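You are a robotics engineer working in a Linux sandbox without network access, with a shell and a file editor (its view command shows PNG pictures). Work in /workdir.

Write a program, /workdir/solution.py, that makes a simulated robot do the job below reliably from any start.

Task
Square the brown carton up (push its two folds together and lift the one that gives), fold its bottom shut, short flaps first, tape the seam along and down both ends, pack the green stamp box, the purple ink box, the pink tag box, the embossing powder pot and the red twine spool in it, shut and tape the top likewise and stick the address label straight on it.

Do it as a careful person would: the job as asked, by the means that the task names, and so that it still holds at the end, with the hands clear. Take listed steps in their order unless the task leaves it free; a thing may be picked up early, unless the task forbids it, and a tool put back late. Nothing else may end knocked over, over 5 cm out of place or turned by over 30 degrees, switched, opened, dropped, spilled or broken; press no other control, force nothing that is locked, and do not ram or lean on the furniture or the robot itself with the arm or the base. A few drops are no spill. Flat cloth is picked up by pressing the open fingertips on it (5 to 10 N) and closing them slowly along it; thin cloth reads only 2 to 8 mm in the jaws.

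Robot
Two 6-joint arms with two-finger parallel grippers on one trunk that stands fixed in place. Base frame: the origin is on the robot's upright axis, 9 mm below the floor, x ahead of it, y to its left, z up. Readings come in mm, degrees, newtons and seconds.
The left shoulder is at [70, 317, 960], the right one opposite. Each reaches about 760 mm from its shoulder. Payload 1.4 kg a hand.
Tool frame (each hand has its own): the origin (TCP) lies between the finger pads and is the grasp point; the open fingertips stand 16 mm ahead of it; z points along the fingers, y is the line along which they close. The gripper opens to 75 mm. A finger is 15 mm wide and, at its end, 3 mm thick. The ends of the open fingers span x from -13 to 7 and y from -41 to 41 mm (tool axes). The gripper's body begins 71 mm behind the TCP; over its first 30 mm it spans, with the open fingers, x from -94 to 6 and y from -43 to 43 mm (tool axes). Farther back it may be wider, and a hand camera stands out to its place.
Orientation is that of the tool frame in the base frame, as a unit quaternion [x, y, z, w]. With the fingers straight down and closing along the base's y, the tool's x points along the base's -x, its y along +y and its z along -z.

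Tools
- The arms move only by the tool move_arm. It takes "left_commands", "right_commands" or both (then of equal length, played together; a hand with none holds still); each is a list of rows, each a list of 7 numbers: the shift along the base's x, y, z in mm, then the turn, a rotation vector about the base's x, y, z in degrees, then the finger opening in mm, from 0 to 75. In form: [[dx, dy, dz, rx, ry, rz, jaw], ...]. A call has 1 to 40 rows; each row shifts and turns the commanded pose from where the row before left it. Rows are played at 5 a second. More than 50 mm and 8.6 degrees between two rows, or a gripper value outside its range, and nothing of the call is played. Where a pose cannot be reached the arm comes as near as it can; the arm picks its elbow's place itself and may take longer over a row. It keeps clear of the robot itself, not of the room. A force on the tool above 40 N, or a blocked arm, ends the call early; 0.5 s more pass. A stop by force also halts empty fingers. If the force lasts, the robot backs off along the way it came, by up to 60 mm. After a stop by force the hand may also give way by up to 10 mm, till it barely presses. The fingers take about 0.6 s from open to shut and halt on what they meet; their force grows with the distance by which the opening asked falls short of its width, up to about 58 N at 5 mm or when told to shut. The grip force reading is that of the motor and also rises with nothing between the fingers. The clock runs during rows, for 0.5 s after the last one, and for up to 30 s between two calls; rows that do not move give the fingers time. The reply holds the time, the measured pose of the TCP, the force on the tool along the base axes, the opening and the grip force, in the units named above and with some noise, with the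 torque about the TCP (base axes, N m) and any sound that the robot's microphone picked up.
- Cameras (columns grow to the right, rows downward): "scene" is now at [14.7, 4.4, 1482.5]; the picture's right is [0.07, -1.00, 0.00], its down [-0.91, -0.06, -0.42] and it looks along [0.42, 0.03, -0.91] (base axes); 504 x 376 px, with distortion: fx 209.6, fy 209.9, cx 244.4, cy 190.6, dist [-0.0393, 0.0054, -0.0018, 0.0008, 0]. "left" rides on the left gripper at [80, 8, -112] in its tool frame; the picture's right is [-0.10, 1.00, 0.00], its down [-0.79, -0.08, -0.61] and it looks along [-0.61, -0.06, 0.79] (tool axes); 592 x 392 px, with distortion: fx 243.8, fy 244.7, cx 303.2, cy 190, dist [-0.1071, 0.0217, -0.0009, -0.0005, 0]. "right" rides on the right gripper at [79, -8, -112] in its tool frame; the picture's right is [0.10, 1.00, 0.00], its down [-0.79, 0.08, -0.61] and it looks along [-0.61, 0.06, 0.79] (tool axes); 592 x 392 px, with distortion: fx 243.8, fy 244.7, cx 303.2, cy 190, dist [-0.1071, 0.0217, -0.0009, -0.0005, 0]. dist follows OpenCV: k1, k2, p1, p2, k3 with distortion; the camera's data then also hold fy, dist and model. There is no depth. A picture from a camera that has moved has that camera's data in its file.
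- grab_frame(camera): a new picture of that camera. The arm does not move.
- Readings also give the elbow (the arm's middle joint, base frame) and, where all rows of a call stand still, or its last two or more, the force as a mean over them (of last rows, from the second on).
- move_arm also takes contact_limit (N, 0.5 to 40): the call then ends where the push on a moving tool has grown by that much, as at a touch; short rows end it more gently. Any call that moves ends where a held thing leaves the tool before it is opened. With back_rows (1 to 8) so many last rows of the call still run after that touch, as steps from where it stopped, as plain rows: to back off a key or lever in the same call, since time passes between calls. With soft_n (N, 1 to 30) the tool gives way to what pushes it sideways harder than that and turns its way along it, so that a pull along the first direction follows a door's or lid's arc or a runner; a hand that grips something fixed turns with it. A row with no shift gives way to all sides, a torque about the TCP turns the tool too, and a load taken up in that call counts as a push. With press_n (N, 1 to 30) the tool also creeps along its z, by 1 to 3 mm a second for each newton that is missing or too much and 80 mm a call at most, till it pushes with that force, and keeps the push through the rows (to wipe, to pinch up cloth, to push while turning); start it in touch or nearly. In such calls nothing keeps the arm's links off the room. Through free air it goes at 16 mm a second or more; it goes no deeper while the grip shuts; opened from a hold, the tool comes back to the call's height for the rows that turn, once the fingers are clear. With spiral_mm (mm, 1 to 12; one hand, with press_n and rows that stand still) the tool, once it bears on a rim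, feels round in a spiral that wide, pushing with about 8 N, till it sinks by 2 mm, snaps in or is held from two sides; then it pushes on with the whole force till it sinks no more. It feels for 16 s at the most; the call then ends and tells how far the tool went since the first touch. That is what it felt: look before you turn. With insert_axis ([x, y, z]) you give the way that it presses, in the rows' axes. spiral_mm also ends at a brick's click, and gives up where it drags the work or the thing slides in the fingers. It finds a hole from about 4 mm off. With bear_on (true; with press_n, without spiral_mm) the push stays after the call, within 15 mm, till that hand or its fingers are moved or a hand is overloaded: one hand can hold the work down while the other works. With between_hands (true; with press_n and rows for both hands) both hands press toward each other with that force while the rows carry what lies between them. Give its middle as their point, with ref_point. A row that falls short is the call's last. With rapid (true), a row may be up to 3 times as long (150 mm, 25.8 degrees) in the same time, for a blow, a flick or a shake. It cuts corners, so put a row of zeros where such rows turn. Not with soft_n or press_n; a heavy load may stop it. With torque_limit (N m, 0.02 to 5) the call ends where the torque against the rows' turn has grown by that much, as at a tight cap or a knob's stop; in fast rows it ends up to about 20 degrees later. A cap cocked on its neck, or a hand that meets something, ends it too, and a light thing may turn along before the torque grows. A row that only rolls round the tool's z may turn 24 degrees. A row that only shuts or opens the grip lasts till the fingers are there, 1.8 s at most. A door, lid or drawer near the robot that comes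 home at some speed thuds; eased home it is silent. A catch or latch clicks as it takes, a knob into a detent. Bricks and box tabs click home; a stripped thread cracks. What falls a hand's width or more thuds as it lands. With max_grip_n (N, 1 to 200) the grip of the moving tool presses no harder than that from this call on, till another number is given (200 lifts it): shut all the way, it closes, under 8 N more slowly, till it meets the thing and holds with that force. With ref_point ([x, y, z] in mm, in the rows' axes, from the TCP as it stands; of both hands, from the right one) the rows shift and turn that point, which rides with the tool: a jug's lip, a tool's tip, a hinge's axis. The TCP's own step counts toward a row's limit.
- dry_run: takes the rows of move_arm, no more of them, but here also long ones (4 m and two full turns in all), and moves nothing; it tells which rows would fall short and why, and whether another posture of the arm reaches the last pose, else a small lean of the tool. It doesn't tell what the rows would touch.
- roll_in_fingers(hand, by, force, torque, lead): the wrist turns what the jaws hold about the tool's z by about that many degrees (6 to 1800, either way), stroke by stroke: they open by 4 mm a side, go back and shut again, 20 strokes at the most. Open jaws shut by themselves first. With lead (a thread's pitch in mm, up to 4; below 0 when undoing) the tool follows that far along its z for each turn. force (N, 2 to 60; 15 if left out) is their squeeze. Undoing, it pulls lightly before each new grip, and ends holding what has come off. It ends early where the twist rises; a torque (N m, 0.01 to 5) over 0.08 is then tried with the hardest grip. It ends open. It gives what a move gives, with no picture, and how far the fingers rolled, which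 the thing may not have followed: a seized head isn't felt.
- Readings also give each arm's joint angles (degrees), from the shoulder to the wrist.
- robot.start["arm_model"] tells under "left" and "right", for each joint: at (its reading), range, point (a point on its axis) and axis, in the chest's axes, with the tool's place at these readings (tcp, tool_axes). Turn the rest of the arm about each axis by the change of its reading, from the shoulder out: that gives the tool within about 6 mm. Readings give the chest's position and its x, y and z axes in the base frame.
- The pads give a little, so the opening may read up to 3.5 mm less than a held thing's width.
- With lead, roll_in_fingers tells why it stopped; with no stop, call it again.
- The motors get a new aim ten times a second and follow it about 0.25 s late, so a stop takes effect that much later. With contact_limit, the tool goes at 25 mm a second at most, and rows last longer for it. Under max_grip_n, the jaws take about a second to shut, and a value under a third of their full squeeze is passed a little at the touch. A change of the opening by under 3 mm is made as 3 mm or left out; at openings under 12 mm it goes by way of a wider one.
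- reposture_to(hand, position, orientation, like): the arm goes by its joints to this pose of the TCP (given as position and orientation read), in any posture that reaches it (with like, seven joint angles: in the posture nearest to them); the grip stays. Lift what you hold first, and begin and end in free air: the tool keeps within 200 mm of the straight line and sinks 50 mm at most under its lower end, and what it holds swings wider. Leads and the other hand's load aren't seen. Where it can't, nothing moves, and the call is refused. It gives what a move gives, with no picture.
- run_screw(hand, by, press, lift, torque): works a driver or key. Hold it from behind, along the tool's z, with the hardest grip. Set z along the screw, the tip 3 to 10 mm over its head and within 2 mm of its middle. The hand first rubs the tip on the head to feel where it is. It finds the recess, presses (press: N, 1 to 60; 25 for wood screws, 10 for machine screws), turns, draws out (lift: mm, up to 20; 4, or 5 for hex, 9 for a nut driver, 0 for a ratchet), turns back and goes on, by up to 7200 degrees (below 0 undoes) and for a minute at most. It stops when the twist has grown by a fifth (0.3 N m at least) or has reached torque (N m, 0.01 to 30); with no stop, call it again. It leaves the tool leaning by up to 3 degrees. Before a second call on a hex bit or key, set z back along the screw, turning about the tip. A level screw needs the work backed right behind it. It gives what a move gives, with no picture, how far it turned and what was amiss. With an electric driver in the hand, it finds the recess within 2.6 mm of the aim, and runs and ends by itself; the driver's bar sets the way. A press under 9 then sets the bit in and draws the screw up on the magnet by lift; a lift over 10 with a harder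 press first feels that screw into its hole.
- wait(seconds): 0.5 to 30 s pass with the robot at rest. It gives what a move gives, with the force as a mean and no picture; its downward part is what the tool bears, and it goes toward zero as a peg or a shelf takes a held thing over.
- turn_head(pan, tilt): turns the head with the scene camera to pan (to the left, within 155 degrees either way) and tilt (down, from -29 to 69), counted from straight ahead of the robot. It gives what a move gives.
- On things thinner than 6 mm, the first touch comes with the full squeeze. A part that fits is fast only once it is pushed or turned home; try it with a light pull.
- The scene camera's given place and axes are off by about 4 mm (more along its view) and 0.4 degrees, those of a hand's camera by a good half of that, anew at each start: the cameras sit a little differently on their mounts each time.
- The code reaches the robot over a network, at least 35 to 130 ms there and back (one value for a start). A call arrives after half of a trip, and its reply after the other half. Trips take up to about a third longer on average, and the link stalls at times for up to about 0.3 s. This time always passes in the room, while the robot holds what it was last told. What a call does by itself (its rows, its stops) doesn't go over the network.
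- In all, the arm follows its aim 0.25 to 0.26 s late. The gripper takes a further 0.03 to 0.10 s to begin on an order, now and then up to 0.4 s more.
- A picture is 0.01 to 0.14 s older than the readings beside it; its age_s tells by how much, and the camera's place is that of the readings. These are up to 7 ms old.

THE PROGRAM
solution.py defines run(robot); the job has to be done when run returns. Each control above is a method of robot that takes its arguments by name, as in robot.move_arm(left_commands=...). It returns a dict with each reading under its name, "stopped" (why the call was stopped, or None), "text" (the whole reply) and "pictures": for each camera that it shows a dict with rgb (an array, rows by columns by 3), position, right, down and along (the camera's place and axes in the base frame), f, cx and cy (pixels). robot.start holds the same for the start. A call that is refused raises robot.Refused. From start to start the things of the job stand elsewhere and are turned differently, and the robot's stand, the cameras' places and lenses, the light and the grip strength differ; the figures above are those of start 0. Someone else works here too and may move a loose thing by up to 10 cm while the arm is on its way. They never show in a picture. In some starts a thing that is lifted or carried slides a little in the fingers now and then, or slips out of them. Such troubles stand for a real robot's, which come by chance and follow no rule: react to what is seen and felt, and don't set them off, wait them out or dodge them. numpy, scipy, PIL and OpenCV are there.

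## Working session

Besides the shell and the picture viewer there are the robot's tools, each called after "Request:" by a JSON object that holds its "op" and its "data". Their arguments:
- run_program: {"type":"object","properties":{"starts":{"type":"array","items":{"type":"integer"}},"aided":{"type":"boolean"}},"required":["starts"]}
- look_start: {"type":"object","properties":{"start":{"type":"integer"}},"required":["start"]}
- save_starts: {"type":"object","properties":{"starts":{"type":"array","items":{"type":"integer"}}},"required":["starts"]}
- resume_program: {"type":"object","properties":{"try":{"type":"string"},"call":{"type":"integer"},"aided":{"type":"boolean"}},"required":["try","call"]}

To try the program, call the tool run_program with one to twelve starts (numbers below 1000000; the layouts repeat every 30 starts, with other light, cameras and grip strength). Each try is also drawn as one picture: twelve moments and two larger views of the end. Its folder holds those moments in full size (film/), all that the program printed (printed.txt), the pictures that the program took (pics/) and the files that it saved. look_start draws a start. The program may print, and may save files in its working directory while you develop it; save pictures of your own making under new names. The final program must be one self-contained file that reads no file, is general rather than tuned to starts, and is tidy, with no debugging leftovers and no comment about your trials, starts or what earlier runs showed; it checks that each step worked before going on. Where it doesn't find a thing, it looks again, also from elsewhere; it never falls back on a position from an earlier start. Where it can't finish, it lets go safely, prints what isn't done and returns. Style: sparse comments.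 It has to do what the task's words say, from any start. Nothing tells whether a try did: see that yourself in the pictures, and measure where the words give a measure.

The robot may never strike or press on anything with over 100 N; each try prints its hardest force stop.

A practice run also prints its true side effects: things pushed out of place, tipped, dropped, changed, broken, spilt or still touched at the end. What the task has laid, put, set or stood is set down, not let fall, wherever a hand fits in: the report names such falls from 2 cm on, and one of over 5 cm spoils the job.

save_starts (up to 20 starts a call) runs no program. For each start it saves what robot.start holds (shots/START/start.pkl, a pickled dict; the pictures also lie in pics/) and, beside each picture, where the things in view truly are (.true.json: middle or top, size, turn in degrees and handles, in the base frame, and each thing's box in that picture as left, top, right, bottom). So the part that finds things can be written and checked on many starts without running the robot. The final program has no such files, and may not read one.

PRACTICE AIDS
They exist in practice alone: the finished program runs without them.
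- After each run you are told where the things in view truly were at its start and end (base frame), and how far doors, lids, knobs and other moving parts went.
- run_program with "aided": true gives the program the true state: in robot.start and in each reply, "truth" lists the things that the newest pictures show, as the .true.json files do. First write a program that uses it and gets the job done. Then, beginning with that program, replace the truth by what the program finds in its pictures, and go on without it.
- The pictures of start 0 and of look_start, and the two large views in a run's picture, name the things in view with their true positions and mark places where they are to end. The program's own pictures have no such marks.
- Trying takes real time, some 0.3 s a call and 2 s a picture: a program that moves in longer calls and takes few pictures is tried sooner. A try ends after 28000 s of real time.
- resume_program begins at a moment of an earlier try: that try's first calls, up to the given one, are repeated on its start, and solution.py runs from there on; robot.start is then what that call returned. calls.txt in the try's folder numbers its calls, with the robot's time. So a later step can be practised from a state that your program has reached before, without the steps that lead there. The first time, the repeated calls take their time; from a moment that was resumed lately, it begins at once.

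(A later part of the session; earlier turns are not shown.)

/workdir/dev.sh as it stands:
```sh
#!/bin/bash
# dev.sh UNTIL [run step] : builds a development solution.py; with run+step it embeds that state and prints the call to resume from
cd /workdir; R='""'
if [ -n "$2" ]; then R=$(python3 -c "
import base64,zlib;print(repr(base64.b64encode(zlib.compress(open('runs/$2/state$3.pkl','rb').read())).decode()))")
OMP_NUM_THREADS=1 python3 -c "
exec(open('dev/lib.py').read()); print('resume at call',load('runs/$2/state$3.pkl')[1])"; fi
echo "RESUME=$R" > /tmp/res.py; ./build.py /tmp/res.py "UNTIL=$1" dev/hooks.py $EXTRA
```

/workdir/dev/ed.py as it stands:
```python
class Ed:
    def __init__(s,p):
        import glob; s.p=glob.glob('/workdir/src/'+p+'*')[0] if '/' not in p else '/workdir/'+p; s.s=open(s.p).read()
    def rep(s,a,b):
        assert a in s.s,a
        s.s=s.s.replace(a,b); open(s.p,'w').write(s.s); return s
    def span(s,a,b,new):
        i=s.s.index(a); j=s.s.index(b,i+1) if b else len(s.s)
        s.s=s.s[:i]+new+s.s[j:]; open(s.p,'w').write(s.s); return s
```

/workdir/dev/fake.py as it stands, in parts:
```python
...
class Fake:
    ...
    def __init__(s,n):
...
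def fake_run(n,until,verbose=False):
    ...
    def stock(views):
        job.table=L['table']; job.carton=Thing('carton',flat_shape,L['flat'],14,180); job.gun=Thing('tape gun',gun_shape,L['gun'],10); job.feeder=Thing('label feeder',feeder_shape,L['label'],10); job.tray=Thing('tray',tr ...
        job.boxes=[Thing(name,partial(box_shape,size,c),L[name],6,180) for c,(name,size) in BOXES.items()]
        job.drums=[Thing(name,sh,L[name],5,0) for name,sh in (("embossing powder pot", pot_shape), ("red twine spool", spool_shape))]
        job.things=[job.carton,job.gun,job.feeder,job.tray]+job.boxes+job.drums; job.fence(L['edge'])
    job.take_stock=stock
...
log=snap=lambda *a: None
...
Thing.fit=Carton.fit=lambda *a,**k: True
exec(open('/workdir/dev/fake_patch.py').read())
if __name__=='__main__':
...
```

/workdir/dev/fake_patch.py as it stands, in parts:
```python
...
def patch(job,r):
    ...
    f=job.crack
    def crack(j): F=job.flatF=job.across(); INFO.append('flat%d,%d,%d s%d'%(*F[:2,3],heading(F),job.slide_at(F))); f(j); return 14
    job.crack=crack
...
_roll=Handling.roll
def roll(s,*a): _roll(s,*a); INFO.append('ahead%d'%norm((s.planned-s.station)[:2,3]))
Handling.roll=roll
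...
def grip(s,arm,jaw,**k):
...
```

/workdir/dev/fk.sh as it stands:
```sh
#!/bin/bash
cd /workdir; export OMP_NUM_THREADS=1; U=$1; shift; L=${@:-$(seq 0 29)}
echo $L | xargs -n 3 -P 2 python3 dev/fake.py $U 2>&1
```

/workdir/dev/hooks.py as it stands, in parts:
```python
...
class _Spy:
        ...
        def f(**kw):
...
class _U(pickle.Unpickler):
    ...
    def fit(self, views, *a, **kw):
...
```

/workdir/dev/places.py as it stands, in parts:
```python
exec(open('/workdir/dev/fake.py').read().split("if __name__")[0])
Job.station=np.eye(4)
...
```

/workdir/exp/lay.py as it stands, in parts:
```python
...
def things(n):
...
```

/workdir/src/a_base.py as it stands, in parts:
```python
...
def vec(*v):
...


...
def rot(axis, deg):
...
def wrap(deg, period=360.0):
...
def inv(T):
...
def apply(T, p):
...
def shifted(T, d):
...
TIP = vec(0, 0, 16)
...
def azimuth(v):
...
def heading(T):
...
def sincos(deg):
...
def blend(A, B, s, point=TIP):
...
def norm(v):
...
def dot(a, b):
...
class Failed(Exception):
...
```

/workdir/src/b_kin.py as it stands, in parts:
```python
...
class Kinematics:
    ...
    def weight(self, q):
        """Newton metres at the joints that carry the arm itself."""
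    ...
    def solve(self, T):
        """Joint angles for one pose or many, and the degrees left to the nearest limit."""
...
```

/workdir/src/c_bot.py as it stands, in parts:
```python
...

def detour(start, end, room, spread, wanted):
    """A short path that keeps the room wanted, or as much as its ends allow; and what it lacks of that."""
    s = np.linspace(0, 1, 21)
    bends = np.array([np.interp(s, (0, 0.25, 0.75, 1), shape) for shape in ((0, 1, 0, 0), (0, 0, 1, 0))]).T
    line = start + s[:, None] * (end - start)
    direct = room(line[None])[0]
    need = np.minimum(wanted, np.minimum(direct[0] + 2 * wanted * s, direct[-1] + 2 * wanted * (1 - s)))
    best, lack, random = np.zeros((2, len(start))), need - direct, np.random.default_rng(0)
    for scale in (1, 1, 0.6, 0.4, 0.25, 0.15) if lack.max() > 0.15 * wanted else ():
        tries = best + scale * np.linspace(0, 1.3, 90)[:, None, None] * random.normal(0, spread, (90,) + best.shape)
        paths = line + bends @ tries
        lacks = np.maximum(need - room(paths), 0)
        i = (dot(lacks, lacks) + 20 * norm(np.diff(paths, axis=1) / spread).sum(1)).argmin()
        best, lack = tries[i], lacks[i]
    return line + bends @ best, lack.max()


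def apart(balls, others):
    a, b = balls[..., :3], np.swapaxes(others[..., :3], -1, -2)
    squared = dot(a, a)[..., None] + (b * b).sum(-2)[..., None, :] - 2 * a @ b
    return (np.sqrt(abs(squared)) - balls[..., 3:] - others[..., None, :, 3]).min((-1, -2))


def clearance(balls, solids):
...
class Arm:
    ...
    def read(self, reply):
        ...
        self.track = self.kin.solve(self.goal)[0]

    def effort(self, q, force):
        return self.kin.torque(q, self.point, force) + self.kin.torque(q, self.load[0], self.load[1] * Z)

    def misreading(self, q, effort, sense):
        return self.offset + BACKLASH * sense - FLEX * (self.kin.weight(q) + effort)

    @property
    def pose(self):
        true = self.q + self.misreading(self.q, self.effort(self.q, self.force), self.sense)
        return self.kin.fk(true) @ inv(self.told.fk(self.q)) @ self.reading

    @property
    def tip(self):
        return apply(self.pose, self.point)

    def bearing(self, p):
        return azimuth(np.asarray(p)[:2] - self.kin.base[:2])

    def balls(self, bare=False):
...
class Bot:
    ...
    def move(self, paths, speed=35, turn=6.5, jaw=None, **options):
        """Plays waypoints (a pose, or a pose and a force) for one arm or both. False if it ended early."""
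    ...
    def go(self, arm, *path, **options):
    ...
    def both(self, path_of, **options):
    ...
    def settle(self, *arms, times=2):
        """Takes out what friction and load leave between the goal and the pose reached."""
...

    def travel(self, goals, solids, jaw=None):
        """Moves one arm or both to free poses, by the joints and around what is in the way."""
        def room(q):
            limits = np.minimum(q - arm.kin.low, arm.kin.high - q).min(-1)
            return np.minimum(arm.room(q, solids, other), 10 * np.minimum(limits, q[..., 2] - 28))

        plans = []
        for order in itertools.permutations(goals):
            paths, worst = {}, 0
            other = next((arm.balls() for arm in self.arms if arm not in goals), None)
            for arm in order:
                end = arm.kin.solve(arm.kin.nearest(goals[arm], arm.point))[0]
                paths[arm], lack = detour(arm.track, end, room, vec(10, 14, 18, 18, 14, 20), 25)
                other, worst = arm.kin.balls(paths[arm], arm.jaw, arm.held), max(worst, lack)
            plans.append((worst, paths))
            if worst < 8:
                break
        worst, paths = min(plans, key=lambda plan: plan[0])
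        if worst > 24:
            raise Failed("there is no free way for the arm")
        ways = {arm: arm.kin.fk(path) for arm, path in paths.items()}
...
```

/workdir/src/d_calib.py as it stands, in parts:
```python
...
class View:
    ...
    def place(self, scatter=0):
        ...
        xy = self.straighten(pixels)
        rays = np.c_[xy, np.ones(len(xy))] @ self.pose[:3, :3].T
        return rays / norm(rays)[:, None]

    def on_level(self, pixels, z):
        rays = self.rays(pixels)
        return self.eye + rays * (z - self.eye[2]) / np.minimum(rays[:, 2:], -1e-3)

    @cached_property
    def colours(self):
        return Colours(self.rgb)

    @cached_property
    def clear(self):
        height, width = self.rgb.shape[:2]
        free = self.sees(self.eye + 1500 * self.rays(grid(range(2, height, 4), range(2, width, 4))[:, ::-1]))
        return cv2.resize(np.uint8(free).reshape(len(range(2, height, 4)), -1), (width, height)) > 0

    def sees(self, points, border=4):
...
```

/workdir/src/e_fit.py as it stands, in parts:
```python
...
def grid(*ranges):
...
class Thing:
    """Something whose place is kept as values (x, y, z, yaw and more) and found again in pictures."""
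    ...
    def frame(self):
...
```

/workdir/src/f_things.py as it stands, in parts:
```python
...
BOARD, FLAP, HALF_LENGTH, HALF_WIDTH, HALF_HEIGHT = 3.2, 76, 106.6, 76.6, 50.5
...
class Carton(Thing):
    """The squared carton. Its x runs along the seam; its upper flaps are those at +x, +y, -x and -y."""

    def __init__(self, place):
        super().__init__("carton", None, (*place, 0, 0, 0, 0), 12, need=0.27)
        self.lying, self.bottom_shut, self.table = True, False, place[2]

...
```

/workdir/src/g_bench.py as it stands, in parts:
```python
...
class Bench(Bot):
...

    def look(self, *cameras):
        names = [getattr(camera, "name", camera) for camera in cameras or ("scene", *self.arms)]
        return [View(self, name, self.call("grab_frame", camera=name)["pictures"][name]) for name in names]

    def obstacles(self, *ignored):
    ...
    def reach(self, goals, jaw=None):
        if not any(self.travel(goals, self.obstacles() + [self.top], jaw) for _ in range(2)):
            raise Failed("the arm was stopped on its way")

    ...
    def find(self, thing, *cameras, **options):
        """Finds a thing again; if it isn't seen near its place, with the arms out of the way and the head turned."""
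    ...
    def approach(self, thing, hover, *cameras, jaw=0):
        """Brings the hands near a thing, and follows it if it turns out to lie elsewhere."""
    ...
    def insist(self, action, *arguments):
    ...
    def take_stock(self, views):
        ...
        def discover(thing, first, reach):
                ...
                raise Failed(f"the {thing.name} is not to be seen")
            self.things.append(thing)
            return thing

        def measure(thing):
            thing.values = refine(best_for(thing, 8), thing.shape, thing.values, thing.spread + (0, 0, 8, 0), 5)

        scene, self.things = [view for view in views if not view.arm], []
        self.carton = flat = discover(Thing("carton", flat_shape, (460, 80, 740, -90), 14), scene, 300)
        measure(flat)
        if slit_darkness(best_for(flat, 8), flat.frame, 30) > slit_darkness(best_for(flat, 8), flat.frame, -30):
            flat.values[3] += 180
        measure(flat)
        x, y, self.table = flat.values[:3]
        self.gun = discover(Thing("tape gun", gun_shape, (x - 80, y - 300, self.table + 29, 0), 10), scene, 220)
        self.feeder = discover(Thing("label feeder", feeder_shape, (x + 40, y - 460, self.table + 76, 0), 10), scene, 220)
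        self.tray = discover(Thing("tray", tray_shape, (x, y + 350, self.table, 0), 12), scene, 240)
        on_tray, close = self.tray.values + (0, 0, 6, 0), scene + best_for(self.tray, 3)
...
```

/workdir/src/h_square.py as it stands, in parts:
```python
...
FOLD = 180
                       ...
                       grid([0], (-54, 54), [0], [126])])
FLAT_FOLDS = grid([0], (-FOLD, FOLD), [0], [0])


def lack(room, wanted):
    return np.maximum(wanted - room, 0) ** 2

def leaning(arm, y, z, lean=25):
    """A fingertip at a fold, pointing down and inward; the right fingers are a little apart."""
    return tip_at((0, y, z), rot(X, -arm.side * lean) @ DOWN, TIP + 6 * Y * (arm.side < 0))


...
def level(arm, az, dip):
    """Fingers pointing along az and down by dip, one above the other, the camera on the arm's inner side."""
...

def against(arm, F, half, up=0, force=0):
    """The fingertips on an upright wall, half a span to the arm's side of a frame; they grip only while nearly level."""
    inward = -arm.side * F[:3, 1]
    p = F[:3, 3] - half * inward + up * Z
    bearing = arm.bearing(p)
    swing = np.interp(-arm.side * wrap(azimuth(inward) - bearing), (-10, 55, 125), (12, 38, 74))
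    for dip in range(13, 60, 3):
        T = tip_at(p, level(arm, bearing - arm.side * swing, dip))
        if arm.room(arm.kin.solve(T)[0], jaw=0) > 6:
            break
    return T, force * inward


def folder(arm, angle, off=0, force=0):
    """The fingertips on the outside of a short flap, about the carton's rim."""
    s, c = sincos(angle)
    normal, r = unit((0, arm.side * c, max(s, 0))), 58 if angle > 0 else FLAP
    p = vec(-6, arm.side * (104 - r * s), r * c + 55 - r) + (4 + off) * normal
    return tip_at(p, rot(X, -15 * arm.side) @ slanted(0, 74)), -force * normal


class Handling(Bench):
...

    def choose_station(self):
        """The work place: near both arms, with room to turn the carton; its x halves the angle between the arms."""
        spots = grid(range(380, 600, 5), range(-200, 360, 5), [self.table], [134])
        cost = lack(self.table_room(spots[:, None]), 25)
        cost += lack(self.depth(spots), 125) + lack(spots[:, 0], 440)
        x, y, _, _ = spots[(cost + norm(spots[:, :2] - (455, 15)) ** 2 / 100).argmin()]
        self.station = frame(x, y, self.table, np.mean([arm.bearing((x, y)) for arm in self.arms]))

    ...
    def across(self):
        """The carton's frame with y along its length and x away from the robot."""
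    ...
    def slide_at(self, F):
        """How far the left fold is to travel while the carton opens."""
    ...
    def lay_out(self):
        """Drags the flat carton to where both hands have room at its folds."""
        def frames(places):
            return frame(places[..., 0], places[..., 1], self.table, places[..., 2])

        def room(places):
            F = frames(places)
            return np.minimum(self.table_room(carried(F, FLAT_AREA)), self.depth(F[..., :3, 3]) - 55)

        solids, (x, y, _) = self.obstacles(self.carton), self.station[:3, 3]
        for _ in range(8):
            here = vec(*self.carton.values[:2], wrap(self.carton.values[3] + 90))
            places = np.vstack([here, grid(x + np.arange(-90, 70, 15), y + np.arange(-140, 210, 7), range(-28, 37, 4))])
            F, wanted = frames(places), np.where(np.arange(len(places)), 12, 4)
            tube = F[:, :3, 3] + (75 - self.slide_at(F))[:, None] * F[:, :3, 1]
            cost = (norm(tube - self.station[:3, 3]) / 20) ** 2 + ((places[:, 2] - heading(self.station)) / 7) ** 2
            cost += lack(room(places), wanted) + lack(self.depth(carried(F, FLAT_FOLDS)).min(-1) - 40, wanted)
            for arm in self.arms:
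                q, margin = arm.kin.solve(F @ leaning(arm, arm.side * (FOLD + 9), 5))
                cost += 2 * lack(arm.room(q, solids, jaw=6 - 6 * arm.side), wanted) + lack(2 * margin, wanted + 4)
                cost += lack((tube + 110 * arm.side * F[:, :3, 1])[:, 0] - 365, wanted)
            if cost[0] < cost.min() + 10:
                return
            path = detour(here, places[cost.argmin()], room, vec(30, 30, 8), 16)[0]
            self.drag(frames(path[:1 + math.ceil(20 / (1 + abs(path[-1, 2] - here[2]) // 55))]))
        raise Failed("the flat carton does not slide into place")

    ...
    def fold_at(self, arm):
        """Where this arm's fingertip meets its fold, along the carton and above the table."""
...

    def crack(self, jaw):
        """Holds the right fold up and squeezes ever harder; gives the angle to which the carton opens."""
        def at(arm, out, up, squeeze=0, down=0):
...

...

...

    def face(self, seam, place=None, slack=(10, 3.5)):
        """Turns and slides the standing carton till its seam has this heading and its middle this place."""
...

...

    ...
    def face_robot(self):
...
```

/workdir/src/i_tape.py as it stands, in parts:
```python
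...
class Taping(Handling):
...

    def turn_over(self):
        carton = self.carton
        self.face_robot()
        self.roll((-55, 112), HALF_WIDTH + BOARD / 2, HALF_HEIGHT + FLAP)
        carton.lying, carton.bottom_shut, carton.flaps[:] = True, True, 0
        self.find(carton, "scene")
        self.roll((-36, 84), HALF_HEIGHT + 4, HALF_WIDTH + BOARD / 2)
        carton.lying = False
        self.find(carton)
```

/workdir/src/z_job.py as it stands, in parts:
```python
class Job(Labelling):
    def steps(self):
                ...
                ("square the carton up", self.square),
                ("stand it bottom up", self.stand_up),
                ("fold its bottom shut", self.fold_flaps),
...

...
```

```bash
cd /workdir && python3 - <<'E'
exec(open('/workdir/dev/ed.py').read())
e=Ed('h_')
e.rep('''FLAT_FOLDS = grid([0], (-FOLD, FOLD), [0], [0])
''','''FLAT_FOLDS = grid([0], (-FOLD, FOLD), [0], [0])
LEAN = 20
WRIST_PLAY = grid(range(-30, 21, 2), range(-20, 46, 5))
''')
e.rep('def leaning(arm, y, z, lean=25):','def leaning(arm, y, z, lean=LEAN):').rep('TIP + 6 * Y * (arm.side < 0)','TIP + 8 * Y * (arm.side < 0)')
e.rep('jaw=6 - 6 * arm.side','jaw=8 - 8 * arm.side')
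e.span('def against(arm','def folder(','')
e.span('    def crack(self','    def face(self','''    def span(self):
        return norm(self.left.tip - self.right.tip)

    def crack(self, jaw, squeeze):
        """Pushes the folds together with the right one held up; False if a fingertip misses its fold."""
        def at(arm, out, up, push=0, down=0):
            y, z = self.fold_at(arm)
            F = self.across()
            return F @ leaning(arm, y + arm.side * out, z + up + error.get(arm, 0)), -push * arm.side * F[:3, 1] - down * Z

        (left, right), error, flat = self.arms, {}, self.carton is self.flat
        self.approach(self.carton, lambda: {arm: at(arm, 12, 55)[0] for arm in self.arms})
        right.jaw, weight = jaw, {left: 2.5, right: 2.5 * flat}
        self.both(lambda arm: [at(arm, 8, 10)] * 2, speed=15)
        self.settle(left, right, times=1)
        self.both(lambda arm: [at(arm, 8, 0, 0, weight[arm])] * 2, speed=5)
        error = {arm: arm.tip[2] - apply(arm.goal, TIP)[2] for arm in self.arms if weight[arm]}
        self.both(lambda arm: [at(arm, 0, 0, push, weight[arm]) for push in (1, 3, 5, 7)], speed=4)
        least = norm(np.subtract(*map(self.fold_at, self.arms))) - 8
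        log("  touch", *error.values(), self.span() - least - 8)
        if self.span() > least and self.carton.skew > 80:
            pushes = 7, squeeze, squeeze, squeeze, squeeze, 9
            self.move({left: [at(left, 0, 0, push, 2.5 - push / 16) for push in pushes],
                       right: [at(right, 0, 20, push, push / 16 - 0.5) for push in pushes]}, 5)
            log("  squeezed", right.tip[2] - self.table, self.span() - least - 8)
        if self.span() > least:
            return True
        self.both(lambda arm: [(arm.goal, arm.force / 4), at(arm, 2, 2), at(arm, 8, 2), at(arm, 8, 40)], speed=8)
        return False

    def bend(self):
        """Lifts the right fold till the carton is square and on past that, so that the creases set."""
        def hands(angle):
            s, c = sincos(angle)
            shift = slide * np.clip((angle - 36) / 54, 0, 1)
            push = vec(0, *(np.interp(angle, (15, 50, 75, 90, 100, 140), force)
                            for force in ((8, 7.3, 6, 4, 1.7, -0.8), (-0.8, -2.5, -4, -6, -10.5, -5.3))))
            brace = vec(0, -push[1] - min(shift / 2, 2.5), -2.5)
            return {left: (F @ leaning(left, y - shift, 2, np.interp(angle, (50, 88), (LEAN, 32))), F[:3, :3] @ brace),
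                    right: (F @ leaning(right, y - shift - 212 - 150 * c, 3 + 150 * s, np.interp(angle, (20, 50, 90, 140), (LEAN, 35, 35, 25))),
                            F[:3, :3] @ push)}

        def play(first, last, *arms):
            angles = np.linspace(first, last, 2 + round(abs(last - first) / 3))
            done = self.move({arm: [hands(angle)[arm] for angle in angles] for arm in arms})
            log("  bend", last, apply(inv(F), left.tip), apply(inv(F), right.tip), span - self.span())
            return done

        (left, right), F, span = self.arms, self.across(), self.span()
        start = math.degrees(math.asin(np.clip((right.tip[2] - self.table) / 150, 0.15, 0.98)))
        y, slide, gives = apply(inv(F), left.tip)[1], self.slide_at(F) * (start < 40), True
        if start < 20:
            gives, start = play(start, 36, left, right) and 8 < span - self.span() < 34, 36
        risen = play(start, 90 if gives else 2, left, right) and right.tip[2] > self.table + 140
        y, slide = apply(inv(F), left.tip)[1], 0
        self.go(left, *[F @ leaning(left, y + out, up, 32 if gives else LEAN) for out, up in ((0, 5), (15, 40), (85, 150), (130, 220))], speed=25)
        if risen:
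            play(92, 149, right)
        self.go(right, right.pose, shifted(right.pose, 50 * Z), speed=4)
        self.go(right, shifted(right.goal, 70 * (Z - F[:3, 1])), speed=15)
        self.recognise(*[Carton((*apply(F, (y - 3 - HALF_LENGTH - HALF_WIDTH * sincos(skew)[0]) * Y), heading(F) - 90, skew))
                         for skew in ((3, 25, 50, 70) if gives else (50, 70))], self.flat)

    def recognise(self, *guesses):
        """Takes the carton to be as in the first guess that fits the pictures well, or else as in the best."""
        views = self.look()
        best = next((guess for guess in guesses if guess.fit(views, 60, 25) and guess.score > 0.6), None)
        self.things[0] = best or max(guesses, key=lambda guess: guess.score)
        if self.carton.skew > 86:
            self.flat.values, self.things[0] = self.carton.values[:4], self.flat
        if not best:
            self.find(self.carton)

    def square(self):
        for jaw, squeeze in (16, 19), (13, 22), (16, 25), (19, 22), (12, 26), (16, 28), (13, 28):
            if self.carton is self.flat:
                self.lay_out()
            if self.crack(jaw, squeeze):
                self.bend()
            else:
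                self.find(self.carton)
            if self.carton.skew < 8:
                return
        raise Failed("the carton does not open")

    def wrist(self, arm, F, half, up=0):
        """The best pose, and its cost, for fingertips on an upright wall half a span to the arm's side of a frame.

        They grip only while the fingers are nearly level; the hand rolls as the frame tilts."""
        inward = -arm.side * F[:3, 1]
        p = F[:3, 3] - half * inward + up * Z
        square_on = -arm.side * wrap(azimuth(inward) - arm.bearing(p))
        swing, twist = (WRIST_PLAY + (np.interp(square_on, (-10, 55, 125), (12, 38, 74)), azimuth((F[2, 2], -F[2, 0])))).T
        T = frame(*p, arm.bearing(p) - arm.side * swing) @ pose(R=level(arm, 0, 13)) @ frame(0, 0, 0, -arm.side * twist) @ pose(-TIP)
        q, margin = arm.kin.solve(T)
        lacks = lack(margin, 10) + lack(arm.room(q, self.obstacles(self.carton), jaw=0), 12) + lack(60 - abs(square_on - swing), 0)
        best = (lacks + norm(WRIST_PLAY / (5, 8)) ** 2).argmin()
        return T[best], lacks[best]

    def clamp(self, half, path_of, force=5):
        """Presses a fingertip on each of two opposite walls and carries the point between them through some frames."""
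        def at(arm, F, push=0, out=0, up=0):
            return self.wrist(arm, F, half + BOARD + out, up)[0], -push * arm.side * F[:3, 1]

        def hover():
            F = path_of()[0]
            return {arm: at(arm, F, 0, 32, 25)[0] for arm in self.arms}

        self.approach(self.carton, hover, "scene")
        first, *_, last = path = path_of()
        self.both(lambda arm: [at(arm, first, 0, 14)], speed=18)
        self.both(lambda arm: [at(arm, first, push) for push in (0, 1.5, 3, force)], speed=5)
        self.both(lambda arm: [at(arm, F, force) for F in path], speed=11, turn=3.2)
        log("  clamp", *[apply(inv(last), arm.tip) for arm in self.arms])
        self.both(lambda arm: [at(arm, last, push) for push in (force, 3, 1.5, 0)] + [at(arm, last, 0, 20), at(arm, last, 0, 32, 25)], speed=12)

    def roll(self, grip, edge, beyond, lying, bottom_shut):
        """Tips the carton over its far edge, so that its middle ends that far beyond the edge; True if it went over."""
        def path():
            for ahead in range(0, 120, 15):
                self.planned = self.station @ pose(ahead * X)
                A, B = self.across() @ pose(edge * X), self.planned @ pose(-beyond * X)
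                frames = [blend(A, B, min(a / (top - 12), 1), 0 * X) @ swung(a) for a in range(0, 91, 5)]
                if all(self.wrist(arm, F, HALF_LENGTH + BOARD)[1] < 50 for F in frames[4::2] for arm in self.arms):
                    break
            return frames

        def swung(angle):
            slack, twist = (np.interp(angle, (0, top - 35, top + 5, 90), course) for course in ((0, 4, 12, 4), (0, 0, 60, 20)))
            return pose(rot(Y, angle) @ lever + slack * Z, rot(Y, twist))

        lever = vec(grip[0] - edge, 0, grip[1])
        top = azimuth((lever[2], -lever[0]))
        self.clamp(HALF_LENGTH, path)
        rolled = Carton((*self.planned[:3, 3], heading(self.station) + 90, 0), lying, bottom_shut)
        self.carton.values[:3] = apply(self.planned, (grip[1] - beyond - grip[0]) * X)
        self.recognise(rolled, self.carton)
        return self.carton is rolled

    def stand_up(self):
        if self.carton.skew > 9:
            self.square()
        if not self.roll((-35, 83), 125, 78, lying=False, bottom_shut=False):
            raise Failed("the carton does not tip onto its flaps")

''')
e.rep('''    def choose_station(self):
        """The work place''','''    @cached_property
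    def station(self):
        """The work place''').rep("        self.station = frame(x, y, self.table,","        return frame(x, y, self.table,")
e=Ed('i_')
e.span('    def turn_over(self)',None,'''    def turn_over(self):
        self.insist(self.lay_down)
        self.insist(self.set_upright)

    def lay_down(self):
        self.face_robot()
        if not self.roll((-55, 112), HALF_WIDTH + BOARD / 2, HALF_HEIGHT + FLAP, lying=True, bottom_shut=True):
            raise Failed("the carton does not tip onto its side")

    def set_upright(self):
        if not self.roll((-35, 83), HALF_HEIGHT + 4, HALF_WIDTH + BOARD / 2, lying=False, bottom_shut=True):
            raise Failed("the carton does not tip onto its bottom")


''')
Ed('z_').rep('self.stand_up)','partial(self.insist, self.stand_up))')
Ed('f_').rep('def __init__(self, place):','def __init__(self, place, lying=True, bottom_shut=False):').rep('= True, False, place[2]','= lying, bottom_shut, place[2]')
e=Ed('g_')
e.rep('''        self.carton = flat = discover(Thing("carton", flat_shape, (460, 80, 740, -90), 14), scene, 300)
''','''        self.flat = flat = discover(Thing("carton", flat_shape, (460, 80, 740, -90), 14), scene, 300)
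        flat.skew = 88
''').rep('''    def look(self, *cameras):''','''    @property
    def carton(self):
        return self.things[0]

    def look(self, *cameras):''')
e.rep("self.travel(goals, self.obstacles() + [self.top], jaw)","self.travel(goals, self.fixed + [self.top], self.obstacles()[len(self.fixed):], jaw)")
e=Ed('c_')
e.span('def detour(','def apart(','''def detour(start, end, rooms, spread, wanted):
    """A short path that keeps each kind of room as wanted, or as much as its ends allow; and what it lacks of that."""
    s = np.linspace(0, 1, 21)
    bends = np.array([np.interp(s, (0, 0.25, 0.75, 1), shape) for shape in ((0, 1, 0, 0), (0, 0, 1, 0))]).T
    line = start + s[:, None] * (end - start)
    direct = np.array(rooms(line[None]))
    need = np.minimum(wanted, np.minimum(direct[..., :1] + 2 * wanted * s, direct[..., -1:] + 2 * wanted * (1 - s)))
    best, lack, random = np.zeros((2, len(start))), need - direct, np.random.default_rng(0)
    for scale in (1, 1, 0.6, 0.4, 0.25, 0.15) if lack.max() > 0.15 * wanted else ():
        tries = best + scale * np.linspace(0, 1.3, 90)[:, None, None] * random.normal(0, spread, (90,) + best.shape)
        paths = line + bends @ tries
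        lacks = np.maximum(need - rooms(paths), 0).max(0)
        i = (dot(lacks, lacks) + 20 * norm(np.diff(paths, axis=1) / spread).sum(1)).argmin()
        best, lack = tries[i], lacks[i]
    return line + bends @ best, lack.max()


''')
e.rep('def travel(self, goals, solids, jaw=None):','def travel(self, goals, fences, solids, jaw=None):')
e.rep('''        def room(q):
            limits = np.minimum(q - arm.kin.low, arm.kin.high - q).min(-1)
            return np.minimum(arm.room(q, solids, other), 10 * np.minimum(limits, q[..., 2] - 28))
''','''        def rooms(q):
            limits = np.minimum(np.minimum(q - arm.kin.low, arm.kin.high - q).min(-1), q[..., 2] - 28)
            balls = arm.kin.balls(q, arm.jaw, arm.held)[..., 6:, :]
            return arm.room(q, (), other), clearance(balls, fences), clearance(balls, solids or fences), 10 * limits
''').rep('detour(arm.track, end, room,','detour(arm.track, end, rooms,')
Ed('h_').rep("detour(here, places[cost.argmin()], room,","detour(here, places[cost.argmin()], lambda places: [room(places)],")
Ed('dev/fake_patch.py').rep("def crack(j):","def crack(*j):").rep("f(j); return 14","f(*j); return True")
Ed('dev/fake.py').rep("job.carton=Thing('carton',flat_shape,L['flat'],14,180);","job.flat=Thing('carton',flat_shape,L['flat'],14,180); job.flat.skew=88;").rep("job.things=[job.carton,","job.things=[job.flat,")
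E
grep -n "against\|self.carton = \|choose_station" src/*.py; cat src/j_pack.py src/k_label.py; ls dev/cache | tr '\n' ' '
```

```text
# ---------------------------------------------------------------- packing

FLOOR = 7


def grasps_of(thing):
    """Poses of the tool in the thing's frame, each with the width gripped and a price for being awkward."""
    length, width, height = np.ptp(thing.corners, axis=0)
    ways = [(0, width, 0)] + [(90, length, 40)] * bool(width + 5 < length < 68)
    return [(tip_at(max(height - 20, 5) * Z, rot(Z, turn) @ rot(Y, tilt) @ DOWN), span, price + ((tilt - 8) / 8) ** 2)
            for turn, span, price in ways for tilt in range(-45, 26, 5)]


def splayer(arm, angle, up=0):
    s, c = sincos(angle)
    return tip_at((-20, arm.side * (100 + 55 * s), 55 * c + up), slanted(0, 80 - 5 * arm.side))


def slots(across, places, leans):
    """Where a thing may be let go in the carton, tilted with the hand so that the wrist clears the far flap."""
    return [pose((across, side * along, FLOOR), rot(Y, -lean) @ rot(Z, turn))
            for along in places for side in (1, -1) for lean in leans for turn in (90, -90)]


class Packing(Taping):
    def splay(self, arm, other):
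        """Bends a short flap outward, to make room for the hand, while the other hand holds the carton back."""
        carton, i = self.carton, self.flap_toward(arm.side * self.across()[:3, 1])
        self.approach(carton, lambda: {hand: self.rim_frame() @ splayer(hand, -15, 55) for hand in self.arms}, "scene")
        F, angles = self.rim_frame(), range(-15, 91, 7)
        pushes, stay = [np.clip(0.5 + a / 4, 0, 6.5) * arm.side * rot(X, -arm.side * a) @ Y for a in angles], F @ splayer(other, 0, -55)
        self.move({arm: [F @ splayer(arm, -15)], other: [F @ splayer(other, -15), stay]}, 15)
        self.move({arm: [(F @ splayer(arm, a), F[:3, :3] @ push) for a, push in zip(angles, pushes)],
                   other: [(stay, -push[1] * F[:3, 1]) for push in pushes]}, 15)
        self.move({arm: [F @ splayer(arm, a) for a in range(80, 0, -14)] + [F @ splayer(arm, 10, 70)],
                   other: [stay] * 3 + [F @ splayer(other, -10, up) for up in range(-30, 70, 30)]}, 15)
        carton.flaps[i] = -45
        self.park(self.right)
        self.find(carton, "scene", self.right, loose=(0, 2))
        if carton.flaps[i] > -32:
            raise Failed("a short flap does not stay open")

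    def plan_transfer(self, thing, targets):
        """The cheapest way to take the thing to one of these poses: price, pick, grasp, width and target."""
        def price(poses, jaw, solids):
            q, margin = left.kin.solve(poses)
            return lack(left.room(q, solids, jaw=jaw), 7) + 3 * lack(margin, 7)

        left = self.left
        solids = self.obstacles(thing, self.tray, self.carton) + self.carton.solids[:4] + self.carton.solids[5::2]
        alike = np.array([turned(thing.frame, yaw) for yaw in range(0, 360, thing.period or 15)])
        targets = np.array([shifted(T, (T[2, 3] - apply(T, thing.corners)[:, 2].min()) * Z) for T in targets])
        crowding = lack(clearance(carried(targets, np.pad(thing.corners, ((0, 0), (0, 1)))), solids), 7)
        plans = []
        for grasp, width, awkward in grasps_of(thing):
            picks = price(alike @ grasp, min(width + 22, 75), solids)
            places = price(targets @ grasp, width, solids) + crowding
            plans.append((awkward + picks.min() + places.min(), alike[picks.argmin()], grasp, width, targets[places.argmin()]))
        return min(plans, key=lambda plan: plan[0])

    def pick(self, thing, targets):
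        left = self.left

        def hover():
            self.plan = _, pick, grasp, width, _ = self.plan_transfer(thing, targets())
            left.jaw, self.turn = min(width + 22, 75), heading(pick) - heading(thing.frame)
            return {left: shifted(pick @ grasp, 85 * Z)}

        self.approach(thing, hover, "scene", left, jaw=None)
        price, _, grasp, width, target = self.plan
        log("  plan", thing.name, price, to_rotvec(grasp[:3, :3] @ DOWN.T), apply(inv(self.across()), target[:3, 3]))
        T = turned(thing.frame, self.turn) @ grasp
        self.go(left, shifted(T, 38 * Z), speed=18)
        self.settle(left)
        if not (self.go(left, T, speed=8) and -5 < self.grip(left, 0, max_grip_n=10) - width < 3):
            self.grip(left, min(width + 22, 75))
            self.go(left, shifted(T, 85 * Z), speed=12)
            raise Failed(f"the {thing.name} cannot be gripped")
        log("  gripped", left.width, apply(inv(T), left.pose[:3, 3]))
        left.hold(thing, grasp)
        self.origin = T @ inv(grasp)
        self.go(left, shifted(T, 90 * Z), speed=16)
        return target

    def set_down(self, target):
        left, thing, width = self.left, self.left.thing, self.left.width
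        T = target @ left.grasp
        above = shifted(T, 50 * Z + 35 * target[:3, 2] * (1, 1, 0))
        start = left.goal
        self.go(left, above, speed=16)
        self.settle(left, times=1)
        self.go(left, shifted(T, 8 * Z), (T, -1.2 * Z), speed=7)
        log("  set", left.pose[:3, 3] - T[:3, 3], left.width)
        if left.pose[2, 3] > T[2, 3] + 12:
            self.go(left, above, start, speed=12)
            self.gauge(left, "scene", left)
            raise Failed(f"the {thing.name} cannot be set down")
        left.release()
        self.grip(left, min(width + 12, 75))
        self.go(left, T, above, start, speed=14)
        thing.values = vec(*target[:2, 3], apply(target, thing.corners)[:, 2].min(), heading(target))

    def put(self, target):
        self.reach({self.left: shifted(target @ self.left.grasp, 90 * Z)})
        self.set_down(target)

    def fetch(self, thing):
        """Sets a thing that lies far off on a free spot of the table, to take a better hold of it."""
        left = self.left
        spots = np.array([frame(*left.kin.base[:2], self.table, az) @ pose(r * X) for r in range(280, 460, 30) for az in range(-30, 70, 6)])
        room = np.minimum(self.table_room(carried(spots, np.zeros((1, 4)))), self.depth(spots[:, :3, 3]))
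        room = np.minimum(room, norm(spots[:, :2, 3] - self.carton.values[:2]) - 190)
        targets = [turned(spot, yaw) for spot in spots[room >= min(45, room.max())] for yaw in (-90, -45, 0, 45, 90, 180)]
        self.put(self.pick(thing, lambda: targets))

    def stow(self, thing, choices):
        def targets():
            return [self.across() @ slot for slot in choices]

        def hover():
            T = self.slot @ left.grasp
            return {left: self.across() @ shifted(T, vec(-0.4 * T[0, 3], 0, 205))}

        left = self.left
        if not left.thing:
            if self.plan_transfer(thing, targets())[0] > 150 and thing not in self.fetched:
                self.fetched.append(thing)
                self.fetch(thing)
            self.slot = inv(self.across()) @ self.pick(thing, targets)
        self.approach(self.carton, hover, "scene", self.right)
        self.set_down(self.across() @ self.slot)
        thing.fit(self.look(left), 20, 20)

    def pack(self):
        def crowding(F):
            tips = carried(F, grid((-76, 0, 76), [160], [50], [0]))
            return lack(np.min([norm(tips[..., :2] - thing.values[:2]).min(-1) for thing in self.boxes + self.drums], 0), 125) / 8

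        (left, right), (green, purple, pink) = self.arms, self.boxes
        poses = [(arm, splayer(arm, angle, up)) for arm in self.arms for angle, up in ((-15, 55), (90, 0))]
        poses += [(left, slot @ tip_at(20 * Z, rot(Y, 10) @ DOWN)) for slot in slots(0, [64], [10])[::3]]
        place = self.best_place(poses, left.bearing(self.station[:3, 3]), crowding)
        yaw = self.carton.values[3]
        self.face(yaw + wrap(heading(place) + 90 - yaw, 180), place[:3, 3], (14, 6))
        self.insist(self.splay, left, right)
        self.insist(self.splay, right, left)
        far, middle, ends = slots(49, (40, 48, 56), (20, 24)), slots(-3, (0, 8), (7, 10, 13)), slots(-3, (64, 72), (7, 10, 13))
        self.fetched = []
        for thing, choices in zip((purple, pink, *self.drums, green), (far, far, ends, ends, middle)):
            self.insist(self.stow, thing, choices)
        self.things = [thing for thing in self.things if thing not in self.boxes + self.drums]


# ---------------------------------------------------------------- the label

LABEL_END, PINCH = -57, 17
LAYING = (-20, 66), (-24, 58), (-32, 44), (-39, 28), (-43, 14), (-44, 8)


def laying(arm, along, up):
    return tip_at((along, 0, up), level(arm, 0, 30))


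class Labelling(Packing):
    def label_spot(self):
        return self.along() @ pose((0, -35, 2))

    def dab(self, x, y, up, force=0):
        return self.label_spot() @ tip_at((x, y, up), slanted(-90, 60)), -force * Z

    def take_label(self):
        """Pinches the end that stands out over the feeder, peels the label off and holds it over the carton."""
        def at(along, up, dip=44):
            return feeder.frame @ tip_at((LABEL_END + along, 0, up), level(right, 0, dip))

        (left, right), feeder, pinch = self.arms, self.feeder, (LABEL_END + PINCH) * X
        self.approach(feeder, lambda: {right: at(-15, 80, 48)}, "scene", right, jaw=30)
        self.go(right, at(-15, 0, 48), speed=15)
        self.settle(right)
        self.go(right, at(PINCH, 0), speed=6)
        log("  pinch", self.grip(right, 0, max_grip_n=200))
        right.hold(Thing("address label", label_shape, feeder.values, 8), tip_at(pinch, level(right, 0, -11)), pinch)
        self.go(right, at(PINCH + 3, 20), at(PINCH + 14, 45), at(PINCH + 32, 80), at(PINCH + 32, 125), speed=7)
        self.approach(self.carton, lambda: {right: self.label_spot() @ laying(right, -20, 105), left: self.dab(30, 70, 150)[0]}, "scene", left)
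        if not self.gauge(right, "scene", left, droop=8) and feeder.fit(self.look("scene"), 20, 10):
            right.release()
            raise Failed("the label does not come off the feeder")

    def stick_label(self):
        """Lays the label down from its far end on; the left hand pins it, and presses it on all over."""
        self.insist(self.take_label)
        (left, right), label, dab, F = self.arms, self.right.thing, self.dab, self.label_spot()
        lies = laying(right, *LAYING[0]) @ inv(right.grasp)
        F = F @ inv(frame(0, lies[1, 3], 0, azimuth(lies[:3, 1]) - 90))
        self.go(right, F @ laying(right, -20, 85), speed=10)
        self.settle(right)
        self.go(right, *[F @ laying(right, *stage) for stage in LAYING], speed=4)
        self.go(left, dab(25, 0, 30), speed=25)
        self.go(left, dab(25, 0, 2), dab(25, 0, 0, 5), speed=8)
        right.release()
        self.grip(right, 12)
        self.go(right, F @ laying(right, -85, 10), speed=5)
        self.go(right, F @ laying(right, -130, 60), speed=20)
        dabs = [dab(x, y, *stage) for x, y in grid((42, 0, -42), (-23, 23)) for stage in ((12,), (1,), (0, 5), (0, 5), (1,), (12,))]
        self.go(left, dab(25, 0, 1), dab(25, 0, 12), *dabs, speed=14)
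        self.go(left, dab(30, 150, 90))
        self.park()
        self.find(self.carton, "scene")
        label.values = vec(*self.label_spot()[:3, 3], heading(self.along()))
        self.find(label, "scene", right)
        lies = inv(self.along()) @ label.frame
        log("  label", lies[:3, 3], heading(lies))
        if abs(heading(lies)) > 8 or (abs(apply(lies, label.corners)) > (END, HALF_WIDTH + 5, 10)).any():
            raise Failed("the label does not lie straight on the carton")


L0.pkl L1.pkl L10.pkl L11.pkl L12.pkl L13.pkl L14.pkl L15.pkl L16.pkl L17.pkl L18.pkl L19.pkl L2.pkl L20.pkl L21.pkl L22.pkl L23.pkl L24.pkl L25.pkl L26.pkl L3.pkl L4.pkl L5.pkl L6.pkl L7.pkl L8.pkl L9.pkl e1.pkl e12.pkl e16.pkl e22.pkl e25.pkl e3.pkl e7.pkl e8.pkl s1.pkl s12.pkl s16.pkl s22.pkl s25.pkl s3.pkl s7.pkl s8.pkl 
```

```bash
cd /workdir && pkill -f fake.py; sed -i 's/xargs -n 3/xargs -n 1/' dev/fk.sh; time dev/fk.sh 8 18 19 | sed 's/pur.*gre[^|]*//' | cut -c1-700
```

```text
Traceback (most recent call last):
  File "/workdir/dev/fake.py", line 72, in <module>
    for n in list(map(int,sys.argv[2:])) or range(30): fake_run(n,int(sys.argv[1]))
                                                       ~~~~~~~~^^^^^^^^^^^^^^^^^^^^
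  File "/workdir/dev/fake.py", line 62, in fake_run
    for r.step,(w,step) in enumerate(job.steps()[:until+1]): step()
                                                             ~~~~^^
  File "/workdir/src/g_bench.py", line 105, in insist
    return action(*arguments)
  File "/workdir/src/h_square.py", line 269, in stand_up
    if not self.roll((-35, 83), 125, 78, lying=False, bottom_shut=False):
           ~~~~~~~~~^^^^^^^^^^^^^^^^^^^^^^^^^^^^^^^^^^^^^^^^^^^^^^^^^^^^
TypeError: roll() got an unexpected keyword argument 'lying'
Traceback (most recent call last):
  File "/workdir/dev/fake.py", line 72, in <module>
    for n in list(map(int,sys.argv[2:])) or range(30): fake_run(n,int(sys.argv[1]))
                                                       ~~~~~~~~^^^^^^^^^^^^^^^^^^^^
  File "/workdir/dev/fake.py", line 62, in fake_run
    for r.step,(w,step) in enumerate(job.steps()[:until+1]): step()
                                                             ~~~~^^
  File "/workdir/src/g_bench.py", line 105, in insist
    return action(*arguments)
  File "/workdir/src/h_square.py", line 269, in stand_up
    if not self.roll((-35, 83), 125, 78, lying=False, bottom_shut=False):
           ~~~~~~~~~^^^^^^^^^^^^^^^^^^^^^^^^^^^^^^^^^^^^^^^^^^^^^^^^^^^^
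TypeError: roll() got an unexpected keyword argument 'lying'
real	0m9.403s
user	0m16.615s
sys	0m0.584s
```

```bash
cd /workdir && python3 - <<'E'
exec(open('/workdir/dev/ed.py').read())
Ed('dev/fake_patch.py').rep("def roll(s,*a): _roll(s,*a); INFO.append('ahead%d'%norm((s.planned-s.station)[:2,3]))","def roll(s,*a,**k): _roll(s,*a,**k); INFO.append('ahead%d'%norm((s.planned-s.station)[:2,3])); return True")
E
time dev/fk.sh 8 18 19 | sed 's/pur.*gre[^|]*//' | cut -c1-700
```

```text
18 t804 c334 p201 [460. -85.  -8.] drag99,-8,-3 flat460,-127,-7 s33 ahead0 place172:24,24,4 ('  shift gun', array([  0., -20.,   0.,  18.]), np.float64(2.6530612244897966)) Failed('the tape gun cannot be held for taping') ahead0 ahead0 place769:-36,12,0 | 4 r platform -1 lift_gun56 | 8 l back -2 tape_top97
19 t814 c332 p200 [450.  80.   7.] drag45,15,8 flat390,115,-7 s101 ahead0 place0:0,0,0 ahead0 ahead0 place81:-12,-12,-4 | 1 r gun -2 crack144
real	1m54.025s
user	3m36.540s
sys	0m6.502s
```

```bash
cd /workdir && ./dev.sh 9; (FROM=1 dev/fk.sh 8 0 4 7 14 16 17 21 23 24 25 26 > /tmp/fk.txt 2>&1 &)
```

```text
(no output)
```

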